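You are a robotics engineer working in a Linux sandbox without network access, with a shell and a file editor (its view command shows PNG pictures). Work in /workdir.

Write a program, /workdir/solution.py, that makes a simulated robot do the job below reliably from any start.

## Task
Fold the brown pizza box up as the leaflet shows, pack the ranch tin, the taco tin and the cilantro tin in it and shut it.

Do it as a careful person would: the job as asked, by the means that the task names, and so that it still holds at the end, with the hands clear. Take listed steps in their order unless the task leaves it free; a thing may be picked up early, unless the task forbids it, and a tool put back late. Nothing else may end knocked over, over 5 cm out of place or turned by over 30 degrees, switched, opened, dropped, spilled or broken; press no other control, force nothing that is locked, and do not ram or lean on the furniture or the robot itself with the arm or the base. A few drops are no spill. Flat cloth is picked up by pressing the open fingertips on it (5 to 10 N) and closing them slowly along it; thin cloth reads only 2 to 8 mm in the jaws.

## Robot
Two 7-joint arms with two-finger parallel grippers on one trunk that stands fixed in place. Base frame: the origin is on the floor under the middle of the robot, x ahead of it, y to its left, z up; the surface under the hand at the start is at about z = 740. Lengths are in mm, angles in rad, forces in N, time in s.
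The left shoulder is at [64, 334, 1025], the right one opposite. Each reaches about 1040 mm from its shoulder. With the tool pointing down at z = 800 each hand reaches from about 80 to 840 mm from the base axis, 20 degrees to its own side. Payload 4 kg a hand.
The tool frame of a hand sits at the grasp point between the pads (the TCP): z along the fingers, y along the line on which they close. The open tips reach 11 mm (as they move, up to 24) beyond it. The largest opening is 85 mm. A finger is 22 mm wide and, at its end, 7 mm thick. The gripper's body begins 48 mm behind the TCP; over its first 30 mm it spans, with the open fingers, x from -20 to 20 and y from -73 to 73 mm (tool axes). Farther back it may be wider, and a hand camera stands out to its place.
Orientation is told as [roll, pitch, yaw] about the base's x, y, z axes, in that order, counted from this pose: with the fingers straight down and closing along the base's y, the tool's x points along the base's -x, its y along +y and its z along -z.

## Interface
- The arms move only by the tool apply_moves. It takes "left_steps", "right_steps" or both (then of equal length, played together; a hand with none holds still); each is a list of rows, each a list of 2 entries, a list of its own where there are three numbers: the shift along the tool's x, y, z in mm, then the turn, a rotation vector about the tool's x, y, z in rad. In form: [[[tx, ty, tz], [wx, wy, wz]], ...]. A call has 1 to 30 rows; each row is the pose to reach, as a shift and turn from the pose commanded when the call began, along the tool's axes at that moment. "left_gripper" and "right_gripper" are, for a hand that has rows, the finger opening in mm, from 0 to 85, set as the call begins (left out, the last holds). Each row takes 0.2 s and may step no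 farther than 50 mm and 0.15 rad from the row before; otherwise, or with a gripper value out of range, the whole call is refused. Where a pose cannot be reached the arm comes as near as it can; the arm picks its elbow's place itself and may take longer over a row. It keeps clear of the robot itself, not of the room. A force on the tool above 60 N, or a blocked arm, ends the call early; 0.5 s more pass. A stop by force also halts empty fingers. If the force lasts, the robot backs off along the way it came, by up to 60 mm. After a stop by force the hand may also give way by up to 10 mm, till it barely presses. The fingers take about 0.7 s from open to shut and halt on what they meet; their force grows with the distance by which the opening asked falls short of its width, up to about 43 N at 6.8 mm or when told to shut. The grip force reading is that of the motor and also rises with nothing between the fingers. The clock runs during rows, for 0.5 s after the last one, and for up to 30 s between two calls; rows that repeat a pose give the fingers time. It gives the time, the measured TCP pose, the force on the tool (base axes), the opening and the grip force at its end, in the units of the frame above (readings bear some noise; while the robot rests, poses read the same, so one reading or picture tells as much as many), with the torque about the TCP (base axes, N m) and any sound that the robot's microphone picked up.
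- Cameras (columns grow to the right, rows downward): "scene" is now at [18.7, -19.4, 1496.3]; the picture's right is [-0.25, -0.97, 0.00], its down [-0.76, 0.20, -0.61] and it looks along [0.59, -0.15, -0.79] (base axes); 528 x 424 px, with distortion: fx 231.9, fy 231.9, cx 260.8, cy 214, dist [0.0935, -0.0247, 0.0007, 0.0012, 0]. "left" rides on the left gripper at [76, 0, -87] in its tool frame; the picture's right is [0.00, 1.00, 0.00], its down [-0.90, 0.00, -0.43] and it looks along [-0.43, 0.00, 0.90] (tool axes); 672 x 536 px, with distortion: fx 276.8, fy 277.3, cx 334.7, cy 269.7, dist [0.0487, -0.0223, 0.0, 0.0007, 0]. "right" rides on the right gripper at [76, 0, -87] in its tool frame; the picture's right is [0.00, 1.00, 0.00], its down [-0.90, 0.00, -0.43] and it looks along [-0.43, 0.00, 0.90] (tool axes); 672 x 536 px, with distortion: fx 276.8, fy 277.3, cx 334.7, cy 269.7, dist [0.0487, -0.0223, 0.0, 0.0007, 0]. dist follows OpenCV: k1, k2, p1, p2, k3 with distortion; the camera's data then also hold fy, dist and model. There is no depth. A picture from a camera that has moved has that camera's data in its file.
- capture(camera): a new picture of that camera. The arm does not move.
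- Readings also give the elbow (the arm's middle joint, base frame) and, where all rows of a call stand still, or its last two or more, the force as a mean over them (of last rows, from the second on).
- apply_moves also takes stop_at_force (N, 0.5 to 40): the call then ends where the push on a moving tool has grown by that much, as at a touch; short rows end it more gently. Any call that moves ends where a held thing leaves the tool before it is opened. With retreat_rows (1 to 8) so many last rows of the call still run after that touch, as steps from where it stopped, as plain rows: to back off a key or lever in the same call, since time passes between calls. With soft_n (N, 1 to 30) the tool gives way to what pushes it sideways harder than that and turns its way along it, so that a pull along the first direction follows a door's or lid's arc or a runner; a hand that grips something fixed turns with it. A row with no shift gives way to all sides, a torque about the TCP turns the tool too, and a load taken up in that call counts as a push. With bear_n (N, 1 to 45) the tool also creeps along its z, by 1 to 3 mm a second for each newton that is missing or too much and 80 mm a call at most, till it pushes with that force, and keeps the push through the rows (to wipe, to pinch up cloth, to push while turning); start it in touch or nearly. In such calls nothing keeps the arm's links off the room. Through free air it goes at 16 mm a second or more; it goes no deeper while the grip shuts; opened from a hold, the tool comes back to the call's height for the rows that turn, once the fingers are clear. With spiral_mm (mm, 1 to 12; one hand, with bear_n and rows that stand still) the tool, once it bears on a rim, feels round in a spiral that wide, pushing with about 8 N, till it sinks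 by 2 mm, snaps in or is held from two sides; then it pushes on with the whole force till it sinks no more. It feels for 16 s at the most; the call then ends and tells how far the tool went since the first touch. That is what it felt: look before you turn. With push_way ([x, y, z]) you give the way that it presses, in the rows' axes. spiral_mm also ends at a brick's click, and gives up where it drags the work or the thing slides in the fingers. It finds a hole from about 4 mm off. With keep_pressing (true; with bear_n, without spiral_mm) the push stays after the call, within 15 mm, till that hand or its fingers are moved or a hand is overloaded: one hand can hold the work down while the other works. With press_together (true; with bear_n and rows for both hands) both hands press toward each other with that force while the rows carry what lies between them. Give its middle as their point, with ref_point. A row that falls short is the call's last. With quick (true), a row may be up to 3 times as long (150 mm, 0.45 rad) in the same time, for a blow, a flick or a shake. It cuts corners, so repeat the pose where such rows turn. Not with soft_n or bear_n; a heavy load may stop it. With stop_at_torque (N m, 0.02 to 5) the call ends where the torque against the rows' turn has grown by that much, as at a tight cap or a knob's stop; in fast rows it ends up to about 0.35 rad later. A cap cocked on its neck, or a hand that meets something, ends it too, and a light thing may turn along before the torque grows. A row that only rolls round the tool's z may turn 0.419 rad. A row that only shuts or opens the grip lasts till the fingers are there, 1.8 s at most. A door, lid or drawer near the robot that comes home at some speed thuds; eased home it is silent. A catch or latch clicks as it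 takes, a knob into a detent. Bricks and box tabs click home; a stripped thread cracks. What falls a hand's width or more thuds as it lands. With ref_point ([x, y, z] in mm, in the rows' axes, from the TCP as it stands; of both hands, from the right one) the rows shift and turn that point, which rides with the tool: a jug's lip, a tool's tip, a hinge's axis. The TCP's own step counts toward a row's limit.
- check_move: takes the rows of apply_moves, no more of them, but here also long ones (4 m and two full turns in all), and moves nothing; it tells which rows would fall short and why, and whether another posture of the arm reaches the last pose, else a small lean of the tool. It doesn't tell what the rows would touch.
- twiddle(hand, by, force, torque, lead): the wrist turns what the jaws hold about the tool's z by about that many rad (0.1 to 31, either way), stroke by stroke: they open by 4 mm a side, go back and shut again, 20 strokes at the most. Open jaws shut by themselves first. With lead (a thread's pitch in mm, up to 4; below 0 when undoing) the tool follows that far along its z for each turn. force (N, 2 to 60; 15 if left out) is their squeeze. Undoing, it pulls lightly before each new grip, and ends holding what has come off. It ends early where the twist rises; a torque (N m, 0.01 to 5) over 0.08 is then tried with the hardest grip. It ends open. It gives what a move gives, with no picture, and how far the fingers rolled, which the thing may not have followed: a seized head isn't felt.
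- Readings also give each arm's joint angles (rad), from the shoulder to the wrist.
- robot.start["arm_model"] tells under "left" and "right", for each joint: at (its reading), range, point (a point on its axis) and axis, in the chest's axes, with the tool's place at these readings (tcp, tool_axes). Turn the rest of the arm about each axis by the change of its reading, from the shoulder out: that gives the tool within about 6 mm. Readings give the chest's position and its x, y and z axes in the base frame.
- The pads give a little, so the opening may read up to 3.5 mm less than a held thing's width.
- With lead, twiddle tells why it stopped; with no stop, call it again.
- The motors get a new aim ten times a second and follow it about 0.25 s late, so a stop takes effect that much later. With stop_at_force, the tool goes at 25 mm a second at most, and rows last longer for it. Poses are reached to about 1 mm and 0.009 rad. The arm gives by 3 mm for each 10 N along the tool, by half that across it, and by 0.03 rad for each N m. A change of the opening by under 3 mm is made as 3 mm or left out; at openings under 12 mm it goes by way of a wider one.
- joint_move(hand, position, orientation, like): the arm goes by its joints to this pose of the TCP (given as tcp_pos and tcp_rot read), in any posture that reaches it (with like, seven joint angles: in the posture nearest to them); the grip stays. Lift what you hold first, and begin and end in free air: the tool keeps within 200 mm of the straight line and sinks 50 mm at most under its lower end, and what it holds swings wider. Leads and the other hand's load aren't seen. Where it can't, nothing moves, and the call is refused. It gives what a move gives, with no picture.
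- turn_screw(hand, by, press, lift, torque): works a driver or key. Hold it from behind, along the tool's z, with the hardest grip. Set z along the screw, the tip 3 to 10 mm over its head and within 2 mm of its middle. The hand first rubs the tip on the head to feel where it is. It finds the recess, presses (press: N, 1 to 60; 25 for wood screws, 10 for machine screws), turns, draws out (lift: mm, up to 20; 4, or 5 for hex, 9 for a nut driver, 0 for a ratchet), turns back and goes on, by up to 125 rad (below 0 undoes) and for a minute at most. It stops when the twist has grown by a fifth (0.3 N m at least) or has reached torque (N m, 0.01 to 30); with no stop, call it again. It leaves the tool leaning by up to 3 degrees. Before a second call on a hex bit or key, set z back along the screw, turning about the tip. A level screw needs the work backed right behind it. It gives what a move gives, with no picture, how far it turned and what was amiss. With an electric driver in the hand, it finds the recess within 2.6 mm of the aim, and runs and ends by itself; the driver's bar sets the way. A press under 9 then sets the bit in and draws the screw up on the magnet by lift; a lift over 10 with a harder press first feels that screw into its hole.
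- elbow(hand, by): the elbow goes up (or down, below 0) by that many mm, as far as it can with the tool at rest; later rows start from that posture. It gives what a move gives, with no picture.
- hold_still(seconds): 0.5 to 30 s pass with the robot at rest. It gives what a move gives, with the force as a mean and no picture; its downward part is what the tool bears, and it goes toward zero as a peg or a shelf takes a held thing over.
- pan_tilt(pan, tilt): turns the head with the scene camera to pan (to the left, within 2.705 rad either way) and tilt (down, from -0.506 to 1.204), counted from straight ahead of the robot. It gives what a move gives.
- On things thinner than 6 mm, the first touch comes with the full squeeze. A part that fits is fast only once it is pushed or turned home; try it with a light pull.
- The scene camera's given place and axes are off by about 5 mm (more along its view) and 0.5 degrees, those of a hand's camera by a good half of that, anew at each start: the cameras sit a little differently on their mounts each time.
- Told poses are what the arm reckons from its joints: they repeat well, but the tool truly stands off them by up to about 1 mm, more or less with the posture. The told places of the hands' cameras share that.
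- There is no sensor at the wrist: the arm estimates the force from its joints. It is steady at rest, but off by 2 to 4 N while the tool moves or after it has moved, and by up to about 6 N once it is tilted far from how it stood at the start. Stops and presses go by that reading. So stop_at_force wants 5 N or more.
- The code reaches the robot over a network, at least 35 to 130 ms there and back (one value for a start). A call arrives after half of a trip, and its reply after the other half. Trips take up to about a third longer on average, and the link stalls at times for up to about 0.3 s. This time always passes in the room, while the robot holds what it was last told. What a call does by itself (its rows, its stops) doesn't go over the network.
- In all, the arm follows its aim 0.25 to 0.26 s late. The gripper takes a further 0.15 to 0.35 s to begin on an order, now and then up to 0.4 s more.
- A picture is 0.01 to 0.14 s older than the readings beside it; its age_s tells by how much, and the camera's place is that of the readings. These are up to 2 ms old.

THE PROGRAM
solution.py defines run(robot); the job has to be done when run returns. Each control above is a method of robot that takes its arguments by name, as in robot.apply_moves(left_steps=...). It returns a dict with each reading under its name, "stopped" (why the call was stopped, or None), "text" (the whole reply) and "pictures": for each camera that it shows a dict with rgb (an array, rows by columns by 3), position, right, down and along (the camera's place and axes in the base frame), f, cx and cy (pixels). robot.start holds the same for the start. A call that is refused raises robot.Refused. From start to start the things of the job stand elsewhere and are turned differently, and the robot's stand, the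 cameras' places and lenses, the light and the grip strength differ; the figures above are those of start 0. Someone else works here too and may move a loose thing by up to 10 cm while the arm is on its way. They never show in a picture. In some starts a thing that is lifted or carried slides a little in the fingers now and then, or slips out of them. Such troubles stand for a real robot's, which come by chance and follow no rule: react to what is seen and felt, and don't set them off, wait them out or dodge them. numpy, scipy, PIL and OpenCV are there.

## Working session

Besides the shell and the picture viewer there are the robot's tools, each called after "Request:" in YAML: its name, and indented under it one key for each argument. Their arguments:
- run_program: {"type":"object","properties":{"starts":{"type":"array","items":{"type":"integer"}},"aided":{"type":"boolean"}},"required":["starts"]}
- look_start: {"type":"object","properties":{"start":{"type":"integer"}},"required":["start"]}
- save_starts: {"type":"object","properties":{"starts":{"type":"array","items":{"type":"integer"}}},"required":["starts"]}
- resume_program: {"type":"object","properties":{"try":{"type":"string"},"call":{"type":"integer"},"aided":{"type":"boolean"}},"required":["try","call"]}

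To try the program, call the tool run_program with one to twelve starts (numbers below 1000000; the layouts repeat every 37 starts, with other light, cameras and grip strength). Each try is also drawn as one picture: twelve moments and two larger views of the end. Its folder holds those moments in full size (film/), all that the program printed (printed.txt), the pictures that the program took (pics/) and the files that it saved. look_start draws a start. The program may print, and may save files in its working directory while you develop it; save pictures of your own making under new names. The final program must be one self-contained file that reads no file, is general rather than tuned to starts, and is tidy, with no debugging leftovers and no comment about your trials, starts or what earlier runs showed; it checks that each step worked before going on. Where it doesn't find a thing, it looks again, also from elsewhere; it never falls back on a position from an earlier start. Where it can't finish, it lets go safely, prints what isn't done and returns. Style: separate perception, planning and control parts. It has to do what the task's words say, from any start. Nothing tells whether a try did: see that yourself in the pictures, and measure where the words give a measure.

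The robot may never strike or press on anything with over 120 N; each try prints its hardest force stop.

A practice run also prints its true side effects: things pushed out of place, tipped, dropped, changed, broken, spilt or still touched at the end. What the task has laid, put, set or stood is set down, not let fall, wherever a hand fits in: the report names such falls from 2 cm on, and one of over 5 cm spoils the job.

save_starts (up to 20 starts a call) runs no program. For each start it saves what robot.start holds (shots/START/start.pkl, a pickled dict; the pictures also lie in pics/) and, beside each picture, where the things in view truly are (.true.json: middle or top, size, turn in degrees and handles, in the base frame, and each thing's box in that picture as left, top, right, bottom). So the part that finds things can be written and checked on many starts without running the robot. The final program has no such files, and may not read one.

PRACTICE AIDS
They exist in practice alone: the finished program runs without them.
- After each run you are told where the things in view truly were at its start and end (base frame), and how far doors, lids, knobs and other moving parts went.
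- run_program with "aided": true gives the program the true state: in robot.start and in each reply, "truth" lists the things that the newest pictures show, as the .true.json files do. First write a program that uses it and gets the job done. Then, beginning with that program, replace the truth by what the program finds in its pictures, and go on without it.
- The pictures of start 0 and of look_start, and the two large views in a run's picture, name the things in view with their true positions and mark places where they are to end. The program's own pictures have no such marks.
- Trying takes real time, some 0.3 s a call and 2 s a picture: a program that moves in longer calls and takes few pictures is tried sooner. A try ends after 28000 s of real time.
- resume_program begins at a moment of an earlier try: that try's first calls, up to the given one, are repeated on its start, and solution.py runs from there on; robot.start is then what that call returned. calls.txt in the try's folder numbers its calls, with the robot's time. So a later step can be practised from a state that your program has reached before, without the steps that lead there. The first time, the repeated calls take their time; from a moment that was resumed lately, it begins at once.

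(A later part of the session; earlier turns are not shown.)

View /workdir/v/m0.png

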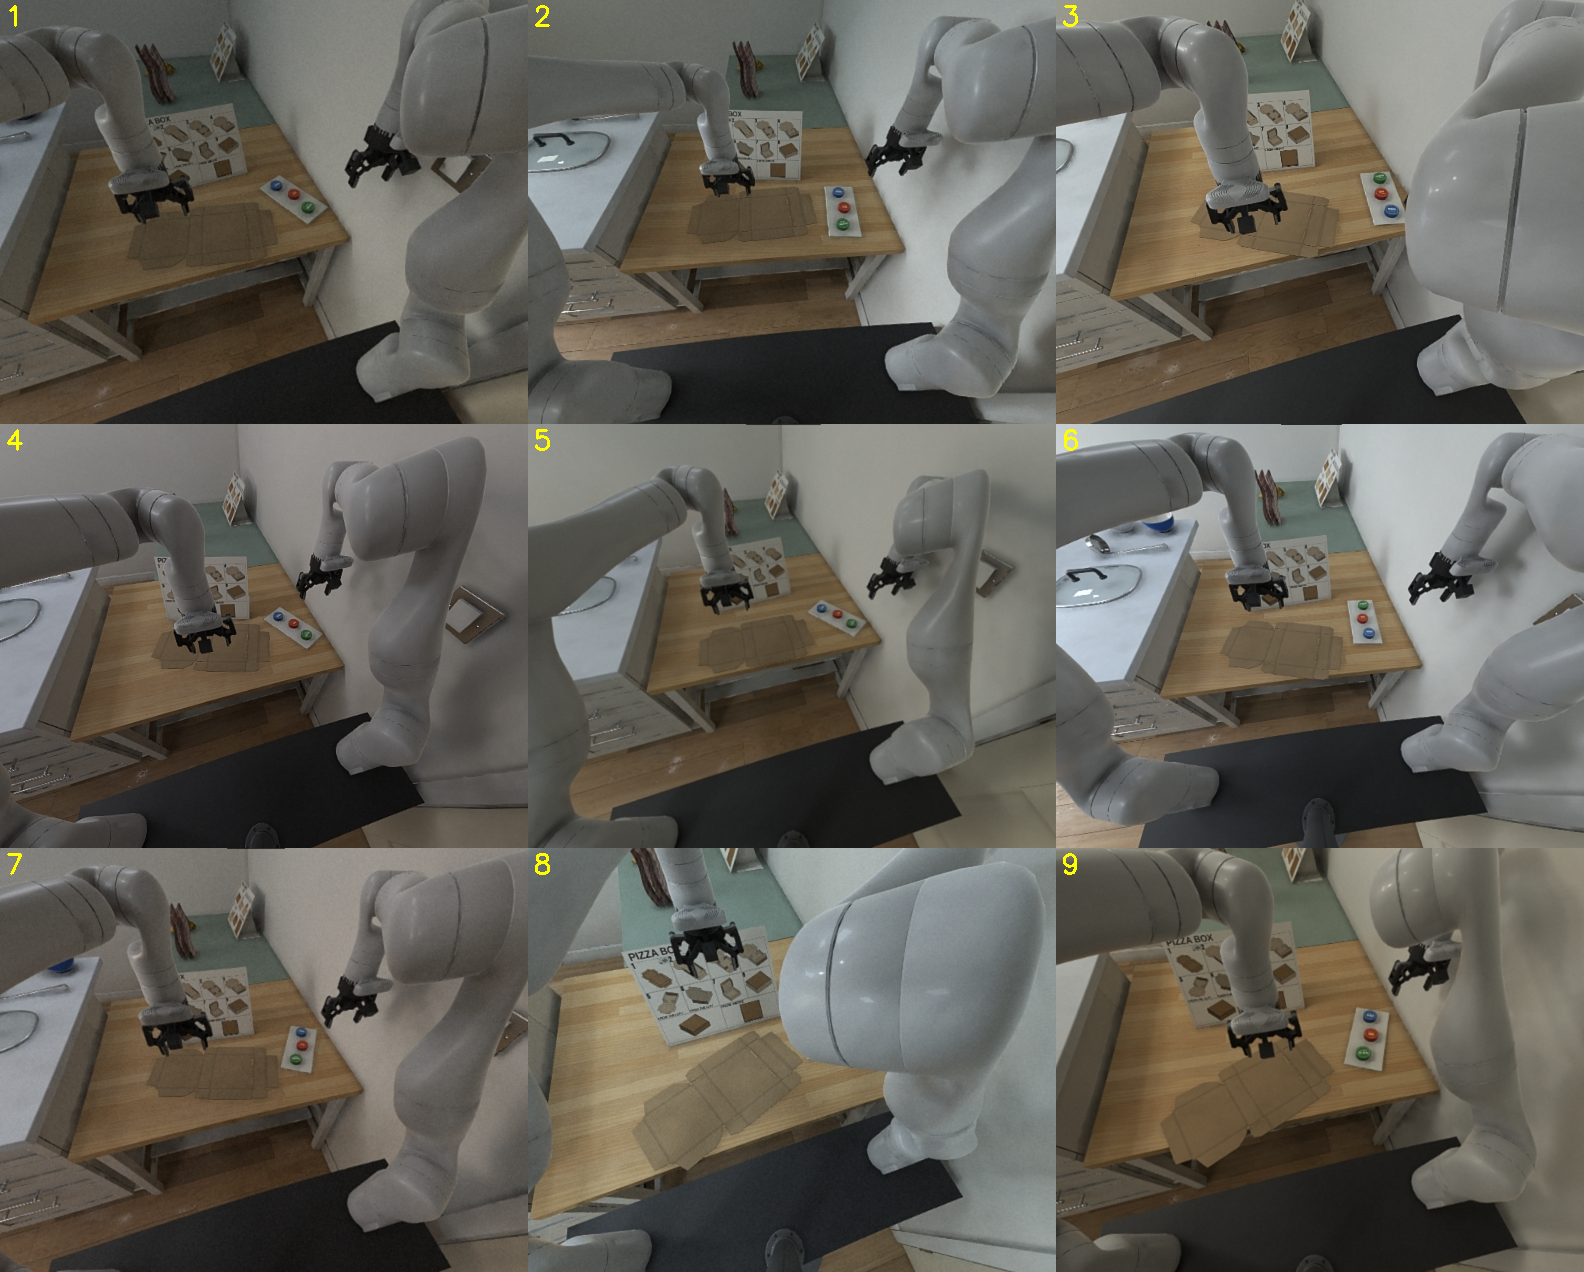

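View /workdir/v/m1.png

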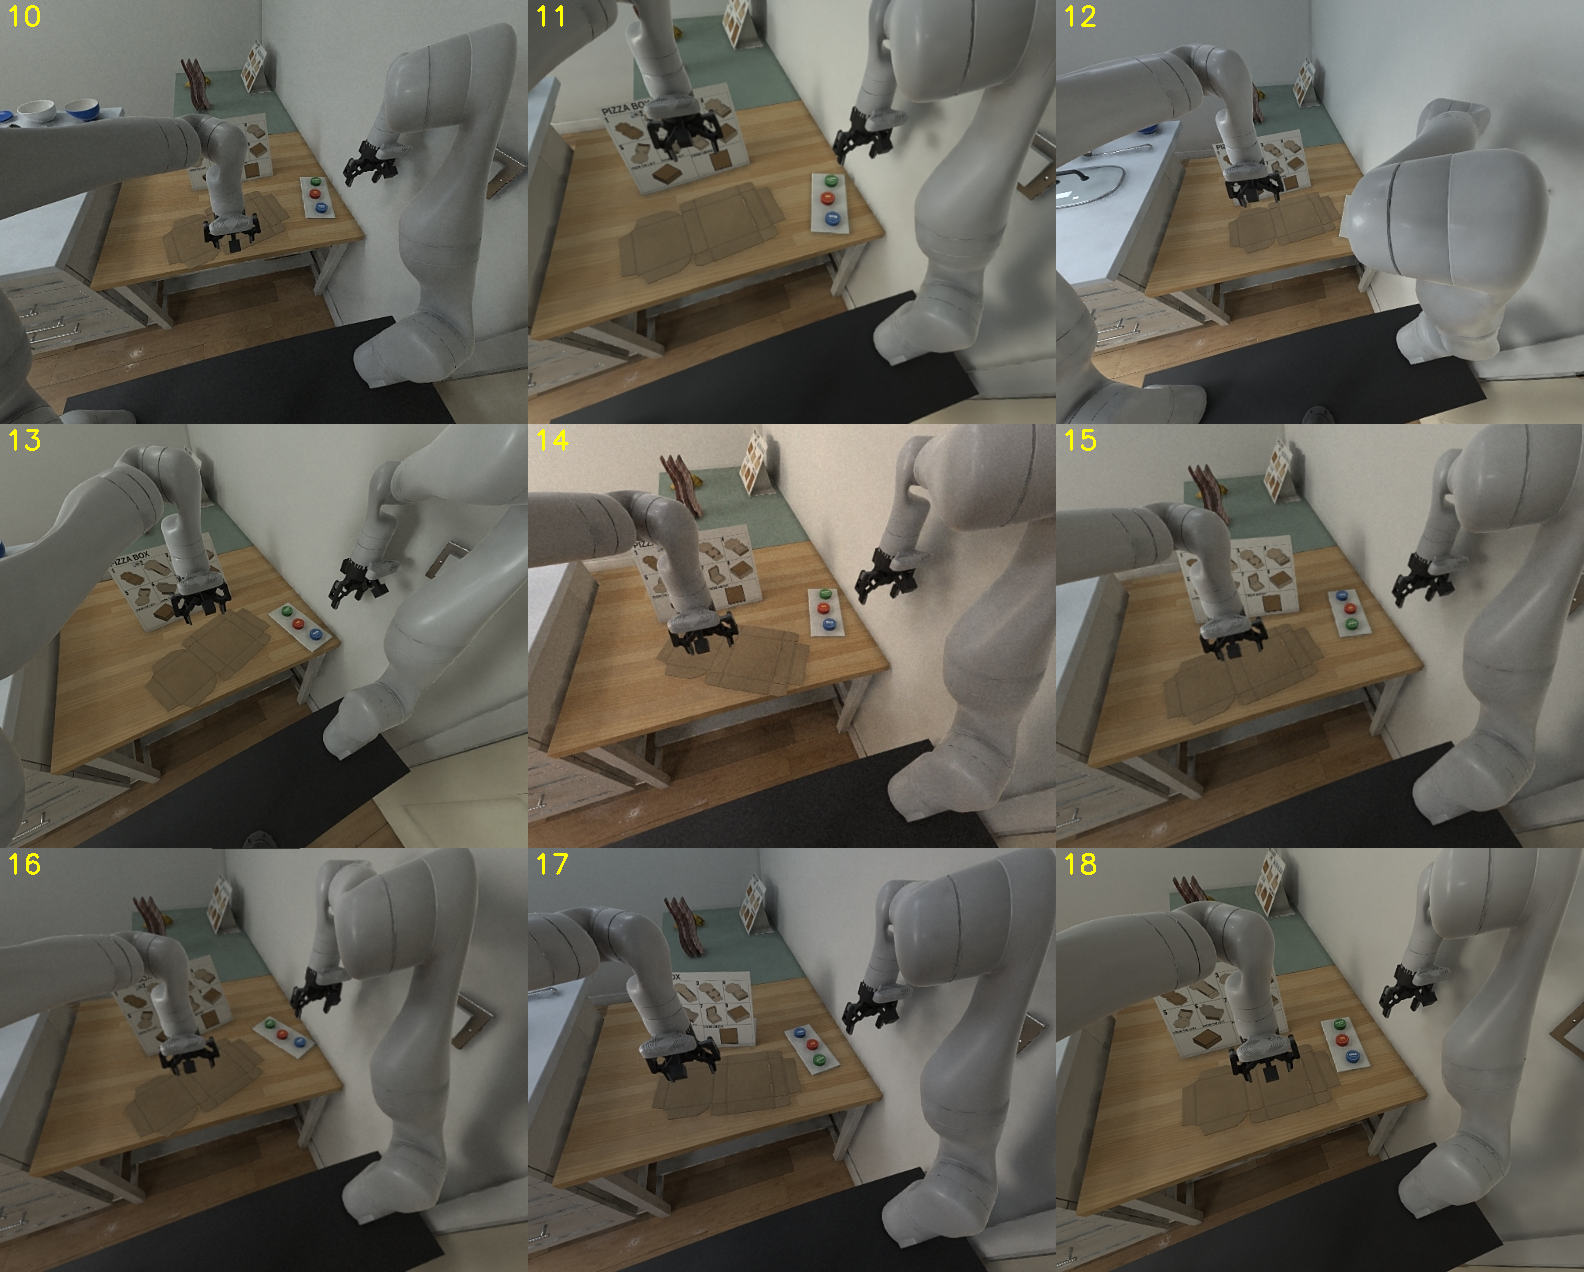

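```bash
cd /workdir; mkdir -p dev; cat > dev/lib0.py <<'EOF'
import numpy as np, cv2, pickle
from scipy.spatial.transform import Rotation as Rot
R_DOWN = np.diag([-1.0, 1.0, -1.0])
def rpy2R(r): return Rot.from_euler('xyz', r).as_matrix() @ R_DOWN
def R2rpy(R): return Rot.from_matrix(R @ R_DOWN).as_euler('xyz')
def rot(axis, a):
    axis=np.asarray(axis,float); return Rot.from_rotvec(axis/np.linalg.norm(axis)*a).as_matrix()
D=np.pi/180
class Arms:
    def __init__(s, robot):
        s.r=robot; s.last=robot.start; s.cmd={}
        for h in ('left','right'): s.sync(h)
    def meas(s,h): return np.array(s.last[h+'_tcp_pos'],float), rpy2R(s.last[h+'_tcp_rot'])
    def sync(s,h): s.cmd[h]=s.meas(h)
    def force(s,h): return np.array(s.last[h+'_ft_force'])
    def interp(s,h,targets,step=40,astep=0.12):
        p0,R0=s.cmd[h]; out=[]
        for p,R in targets:
            p=np.asarray(p,float)
            w=Rot.from_matrix(R0.T@R).as_rotvec()
            n=max(1,int(np.ceil(max(np.linalg.norm(p-p0)/step,np.linalg.norm(w)/astep)-1e-6)))
            for i in range(1,n+1): out.append((p0+(p-p0)*i/n,R0@Rot.from_rotvec(w*i/n).as_matrix()))
            p0,R0=p,R
        return out
    def rows(s,h,poses):
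        p0,R0=s.cmd[h]
        return [[(R0.T@(p-p0)).tolist(),Rot.from_matrix(R0.T@R).as_rotvec().tolist()] for p,R in poses]
    def play(s,paths,grip=None,**kw):
        n=max(len(v) for v in paths.values())
        paths={h:v+[v[-1]]*(n-len(v)) for h,v in paths.items()}
        for i in range(0,n,30):
            a=dict(kw)
            for h,v in paths.items():
                a[h+'_steps']=s.rows(h,v[i:i+30])
                if grip and h in grip and i==0: a[h+'_gripper']=grip[h]
            s.last=s.r.apply_moves(**a)
            if s.last['stopped'] or 'bear_n' in kw or 'soft_n' in kw:
                for h in paths: s.sync(h)
                if s.last['stopped']:
                    print('STOP',s.last['stopped']); return s.last
            else:
                for h,v in paths.items(): s.cmd[h]=v[i:i+30][-1]
        return s.last
    def go(s,h,*targets,grip=None,step=40,astep=0.12,**kw):
        return s.play({h:s.interp(h,targets,step,astep)},None if grip is None else {h:grip},**kw)
    def show(s,h,tag=''):
        p,R=s.meas(h)
        print(tag,h,'t',s.last['time_s'],'p',p.round(1),'err',(p-s.cmd[h][0]).round(1),'F',s.force(h),'gap',s.last[h+'_finger_gap'],'q',np.round(s.last[h+'_joint angles'],2))
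EOF
cat dev/lib0.py > solution.py; cat >> solution.py <<'EOF'
def run(robot):
    A=Arms(robot)
    print(robot.start.get('truth'))
    r=A.go('left',([540,-60,1020],rpy2R([0,-0.75,0])),grip=85); print(r['text']); print(r.keys(), r['pictures'].keys())
    r=robot.capture(camera='left'); print(r['text']); print(r.keys())
    A.go('left',([680,-20,960],rpy2R([0,-0.9,0])))
    robot.capture(camera='left')
    A.go('left',([680,-150,960],rpy2R([0,-0.9,0])))
    robot.capture(camera='left')
    A.go('left',([680,100,960],rpy2R([0,-0.9,0])))
    robot.capture(camera='left')
    A.go('left',([660,-130,920],rpy2R([0,0.0,0])))
    robot.capture(camera='left')
    A.go('left',([560,60,920],rpy2R([0,0.0,0])))
    robot.capture(camera='left')
    A.go('left',([400,400,1000],rpy2R([0,0.0,0])),grip=0)
    robot.capture(camera='scene')
    robot.capture(camera='left')
EOF
```

```text
(no output)
```

Request:
run_program:
  starts: [0]
  aided: true

```text
start 0: the program ran to its end; ended at 16 s after 15 calls; force stops 0; side effects: none; picture: runs/003_start0/film.png
truly, at the start (base frame, mm): brown pizza box middle [545.0, -119.0, 741.0], turned 28.0 degrees; ranch tin middle [579.0, -451.0, 758.0], turned -95.0 degrees; brown pizza box inside top [545.0, -117.0, 743.0], turned 28.0 degrees; taco tin middle [669.0, -435.0, 758.0], turned -88.0 degrees; cilantro tin middle [759.0, -450.0, 758.0], turned -81.0 degrees; brown pizza box left lid wing middle [347.0, 24.0, 741.0], turned to 0.0 degrees (shut 90.0, open 0.0); brown pizza box left back ear middle [391.0, -77.0, 741.0], turned to 0.0 degrees (shut 90.0, open 0.0); brown pizza box lid middle [442.0, 72.0, 741.0], turned to -0.0 degrees (shut 90.0, open 0.0); brown pizza box back wall middle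 [492.0, -21.0, 741.0], turned to -0.0 degrees (shut 90.0, open 0.0); brown pizza box lid flap middle [393.0, 161.0, 741.0], turned to 0.0 degrees (shut 90.0, open 0.0); brown pizza box left front ear middle [497.0, -273.0, 741.0], turned to -0.0 degrees (shut 90.0, open 0.0); brown pizza box left side middle [443.0, -174.0, 741.0], turned to 0.0 degrees (shut 90.0, open 0.0); brown pizza box right lid wing middle [533.0, 125.0, 741.0], turned to 0.0 degrees (shut 90.0, open 0.0); brown pizza box right back ear middle [594.0, 34.0, 741.0], turned to 0.0 degrees (shut 90.0, open 0.0); seasoning board middle [669.0, -443.0, 744.0], turned -90.0 degrees; brown pizza box inner wall middle [625.0, -265.0, 741.0], turned to -0.0 degrees (shut 90.0, open 0.0)
truly, at the end (base frame, mm): brown pizza box middle [545.0, -119.0, 741.0], turned 28.0 degrees; ranch tin middle [579.0, -451.0, 758.0], turned -95.0 degrees; brown pizza box inside top [545.0, -117.0, 743.0], turned 28.0 degrees; taco tin middle [669.0, -435.0, 758.0], turned -88.0 degrees; cilantro tin middle [759.0, -450.0, 758.0], turned -81.0 degrees; brown pizza box left front ear middle [497.0, -273.0, 741.0], turned to -0.0 degrees (shut 90.0, open 0.0); brown pizza box lid flap middle [393.0, 161.0, 741.0], turned to 0.0 degrees (shut 90.0, open 0.0); seasoning board middle [669.0, -443.0, 744.0], turned -90.0 degrees; brown pizza box inner wall middle [625.0, -265.0, 741.0], turned to -0.0 degrees (shut 90.0, open 0.0); brown pizza box left side middle [443.0, -174.0, 741.0], turned to 0.0 degrees (shut 90.0, open 0.0); brown pizza box wall top middle [612.0, -241.0, 741.0], turned to -0.0 degrees (shut 90.0, open 0.0); brown pizza box front wall middle [598.0, -217.0, 741.0], turned to -0.0 degrees (shut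 90.0, open 0.0); brown pizza box right lid wing middle [533.0, 125.0, 741.0], turned to 0.0 degrees (shut 90.0, open 0.0); top right island unit drawer middle [597.0, 750.0, 775.0], slid to 0.0 (shut 0.0, open 475.0); brown pizza box lid middle [442.0, 72.0, 741.0], turned to -0.0 degrees (shut 90.0, open 0.0)
truly, parts that move: brown pizza box left lid wing turns from 90 (shut) to 0 (open) degrees: 0 at the start, 0 to 0 on the way, 0 at the end; brown pizza box left back ear turns from 90 (shut) to 0 (open) degrees: 0 at the start, 0 to 0 on the way, 0 at the end; brown pizza box lid turns from 90 (shut) to 0 (open) degrees: -0 at the start, -0 to -0 on the way, -0 at the end; brown pizza box back wall turns from 90 (shut) to 0 (open) degrees: -0 at the start, -0 to -0 on the way, -0 at the end; brown pizza box lid flap turns from 90 (shut) to 0 (open) degrees: 0 at the start, 0 to 0 on the way, 0 at the end; brown pizza box left front ear turns from 90 (shut) to 0 (open) degrees: -0 at the start, -0 to -0 on the way, -0 at the end; brown pizza box left side turns from 90 (shut) to 0 (open) degrees: 0 at the start, 0 to 0 on the way, 0 at the end; brown pizza box right lid wing turns from 90 (shut) to 0 (open) degrees: 0 at the start, 0 to 0 on the way, 0 at the end
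 -288.0, 741.0]], 'moves': 'turns', 'axis': [-0.88, -0.48, 0.0], 'pivot': [482.0, -248.0, 741.0], 'now': -0.0, 'shut_open': [90.0, 0.0]}, {'name': 'brown pizza box left side', 'centre': [443.0, -174.0, 741.0], 'moves': 'turns', 'axis': [-0.48, 0.88, 0.0], 'pivot': [465.0, -163.0, 741.0], 'now': 0.0, 'shut_open': [90.0, 0.0]}, {'name': 'brown pizza box right lid wing', 'centre': [533.0, 125.0, 741.0], 'handles': [[540.0, 142.0, 741.0]], 'moves': 'turns', 'axis': [0.48, -0.88, 0.0], 'pivot': [518.0, 114.0, 741.0], 'now': 0.0, 'shut_open': [90.0, 0.0]}, {'name': 'brown pizza box right back ear', 'centre': [594.0, 34.0, 741.0], 'handles': [[581.0, 50.0, 741.0]], 'moves': 'turns', 'axis': [0.88, 0.48, 0.0], 'pivot': [608.0, 10.0, 741.0], 'now': 0.0, 'shut_open': [90.0, 0.0]}, {'name': 'seasoning board', 'centre': [669.0, -443.0, 744.0], 'size': [130.0, 280.0, 8.0], 'yaw': -90.0, 'tilt': 0, 'foot_top_z': [740.0, 748.0]}, {'name': 'brown pizza box inner wall', 'centre': [625.0, -265.0, 741.0], 'handles': [[632.0, -280.0, 741.0]], 'moves': 'turns', 'axis': [-0.88, -0.48, 0.0], 'pivot': [613.0, -244.0, 741.0], 'now': -0.0, 'shut_open': [90.0, 0.0]}]
time_s: 2.0
left_tcp_pos: [540.0, -60.4, 1019.8]
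left_tcp_rot: [0.002, -0.745, 0.0]
left_ft_force: [-0.6, -0.6, -1.7]
left_wrist_torque: [0.18, -0.41, -0.01]
left_finger_gap: 85.2
left_grasp_force: 0.1
left_joint angles: [1.155, 0.496, 0.29, 1.581, 0.698, 0.728, 1.761]
left_elbow: [145.9, 148.0, 1394.0]
right_tcp_pos: [411.2, -472.5, 992.0]
right_tcp_rot: [0.003, 0.0, -0.002]
right_ft_force: [0.3, 0.1, 0.1]
right_wrist_torque: [-0.04, 0.05, -0.01]
right_finger_gap: 85.2
right_grasp_force: 0.1
right_joint angles: [0.318, 0.293, 0.915, 1.805, -0.253, 1.169, -2.466]
right_elbow: [182.0, -297.8, 1426.1]
left joints allow a turn about the tool's z of: [1.396, -4.189]
chest position: [0.1, 0.0, 1024.8]
chest axes: [[1.0, 0.0, 0.0], [0.0, 1.0, 0.0], [0.0, 0.0, 1.0]]
head pan, tilt: [-0.255, 0.909]
dict_keys(['stopped', 'text', 'time_s', 'left_tcp_pos', 'left_tcp_rot', 'left_ft_force', 'left_wrist_torque', 'left_finger_gap', 'left_grasp_force', 'left_joint angles', 'left_elbow', 'right_tcp_pos', 'right_tcp_rot', 'right_ft_force', 'right_wrist_torque', 'right_finger_gap', 'right_grasp_force', 'right_joint angles', 'right_elbow', "left joints allow a turn about the tool's z of", 'chest position', 'chest axes', 'head pan, tilt', 'truth', 'pictures']) dict_keys([])
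taken
dict_keys(['stopped', 'text', 'taken', 'truth', 'pictures'])
```

```bash
cd /workdir; ls -R runs/003_start0; cat runs/003_start0/calls.txt | cut -c1-200
```

```text
runs/003_start0:
calls.txt
film
film.png
pics
printed.txt
solution.py

runs/003_start0/film:
00_0s.png
01_0s.png
02_5s.png
03_5s.png
04_10s.png
05_10s.png
06_16s.png
07_16s.png
08_16s.png
09_16s.png
10_16s.png
11_16s.png

runs/003_start0/pics:
000_left.json
000_left.png
000_right.json
000_right.png
000_scene.json
000_scene.png
002_left.json
002_left.png
004_left.json
004_left.png
007_left.json
007_left.png
009_left.json
009_left.png
012_left.json
012_left.png
014_left.json
014_left.png
017_scene.json
017_scene.png
018_left.json
018_left.png
1 2.0 s apply_moves
2 2.1 s capture
3 3.5 s apply_moves
4 3.6 s capture
5 5.0 s apply_moves
6 5.1 s capture
7 7.3 s apply_moves
8 7.4 s capture
9 10.4 s apply_moves
10 10.5 s capture
11 12.9 s apply_moves
12 13.1 s capture
13 16.2 s apply_moves
14 16.3 s capture
15 16.4 s capture
```

```bash
cd /workdir; python3 -c "
import cv2,numpy as np
P='runs/003_start0/pics/'
ims=[cv2.rotate(cv2.imread(P+n+'_left.png'),cv2.ROTATE_180) for n in ['002','004','007','009']]
cv2.imwrite('v/a.png',np.vstack([np.hstack(ims[:2]),np.hstack(ims[2:])]))
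"

```

```text
(no output)
```

View /workdir/v/a.png

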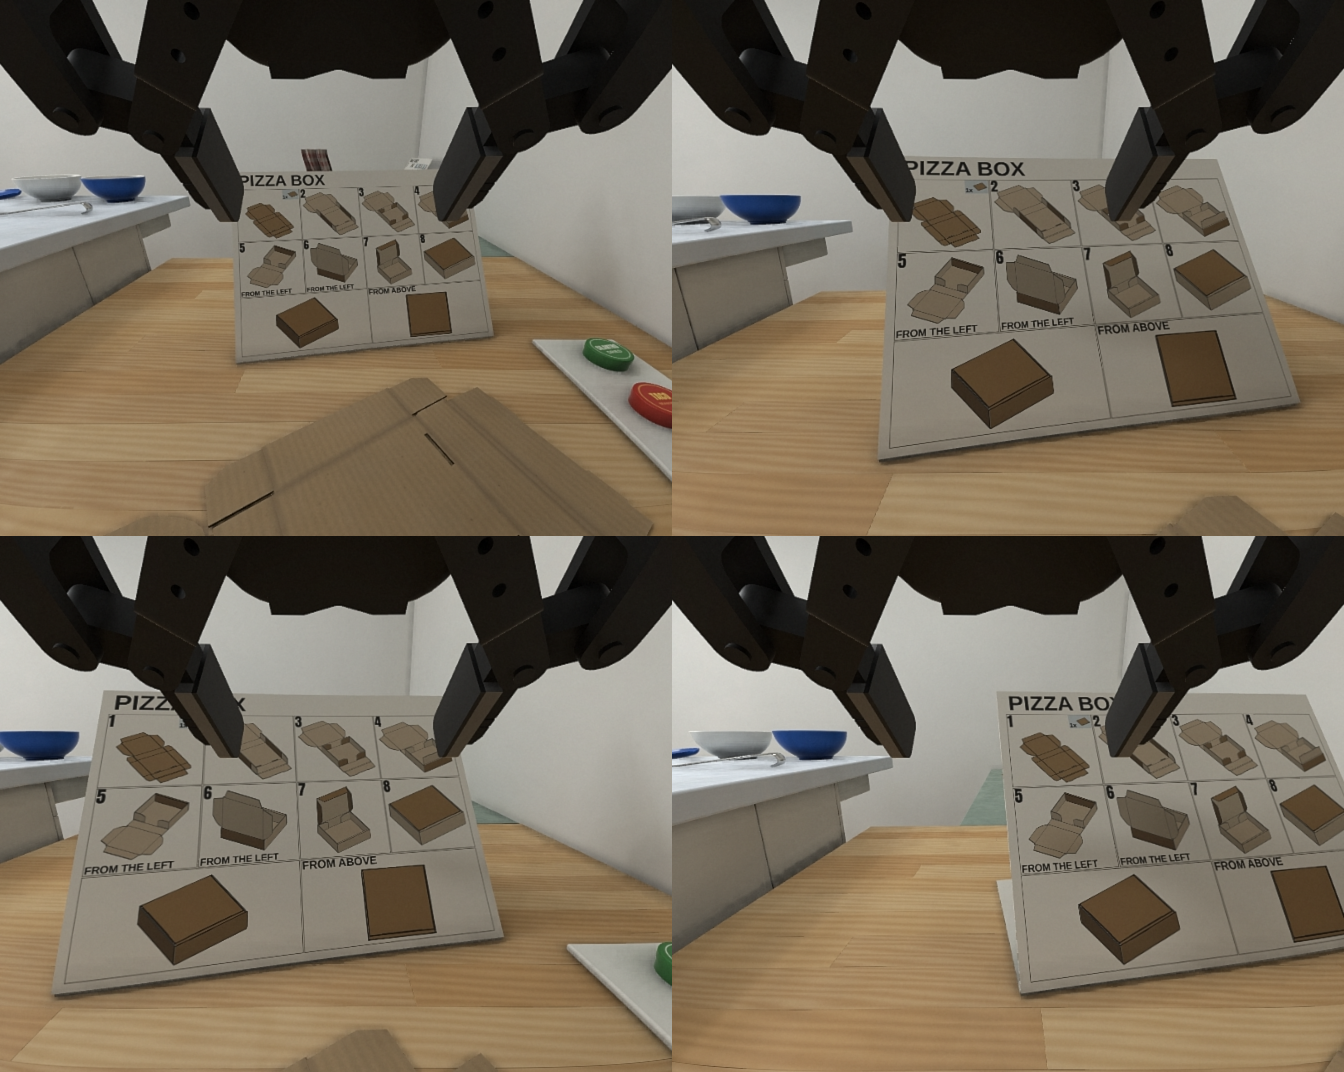

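```bash
cd /workdir; cat > dev/vis.py <<'EOF'
import cv2,numpy as np,json
def load(p):
    c=json.load(open(p+'.json')); c['rgb']=cv2.imread(p+'.png')[:,:,::-1]; return c
def project(c,P):
    P=np.asarray(P,float); d=P-np.array(c['position'])
    X=d@np.array(c['right']);Y=d@np.array(c['down']);Z=d@np.array(c['along'])
    x=X/Z;y=Y/Z;k1,k2,p1,p2,k3=c['dist'];r2=x*x+y*y
    f=1+k1*r2+k2*r2*r2+k3*r2**3
    xd=x*f+2*p1*x*y+p2*(r2+2*x*x); yd=y*f+p1*(r2+2*y*y)+2*p2*x*y
    u=c['f']*xd+c['cx'];v=c['fy']*yd+c['cy']
    bad=(Z<=1)|(r2>3.0)
    return np.stack([np.where(bad,-1e4,u),np.where(bad,-1e4,v)],-1)
def ortho(c,o,yaw,xr,yr,z,res):
    # image: columns = local y (left to right increasing), rows = local x increasing down
    xs=np.arange(xr[0],xr[1],res);ys=np.arange(yr[0],yr[1],res)
    Y,X=np.meshgrid(ys,xs); cs,sn=np.cos(yaw),np.sin(yaw)
    P=np.stack([o[0]+cs*X-sn*Y,o[1]+sn*X+cs*Y,np.full_like(X,z)],-1)
    uv=project(c,P).astype(np.float32)
    return cv2.remap(np.ascontiguousarray(c['rgb']),uv[...,0],uv[...,1],cv2.INTER_CUBIC)
EOF
python3 -c "
import sys; sys.path.insert(0,'dev')
from vis import *
P='runs/003_start0/pics/'
a=cv2.rotate(cv2.imread(P+'004_left.png'),cv2.ROTATE_180)
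b=cv2.rotate(cv2.imread(P+'007_left.png'),cv2.ROTATE_180)
cv2.imwrite('v/a.png',np.vstack([cv2.resize(a[160:345,200:600],None,fx=3.5,fy=3.5,interpolation=cv2.INTER_CUBIC),cv2.resize(b[160:345,80:480],None,fx=3.5,fy=3.5,interpolation=cv2.INTER_CUBIC)]))
ims=[]
for n in ['012','014']:
    c=load(P+n+'_left')
    o=ortho(c,(545,-119),np.radians(28.5),(-160,160),(-220,360),743,0.4)[:,:,::-1].copy()
    o=cv2.convertScaleAbs(o,alpha=1.6,beta=-40)
    for x in range(-150,151,50): cv2.putText(o,str(x),(0,int((x+160)/.4)+4),0,0.4,(0,0,255)); cv2.line(o,(30,int((x+160)/.4)),(40,int((x+160)/.4)),(0,0,255))
    for y in range(-200,351,50): cv2.putText(o,str(y),(int((y+220)/.4)-10,10),0,0.4,(0,0,255)); cv2.line(o,(int((y+220)/.4),12),(int((y+220)/.4),22),(0,0,255))
    cv2.imwrite('v/o'+n+'.png',o)
"

```

```text
(no output)
```

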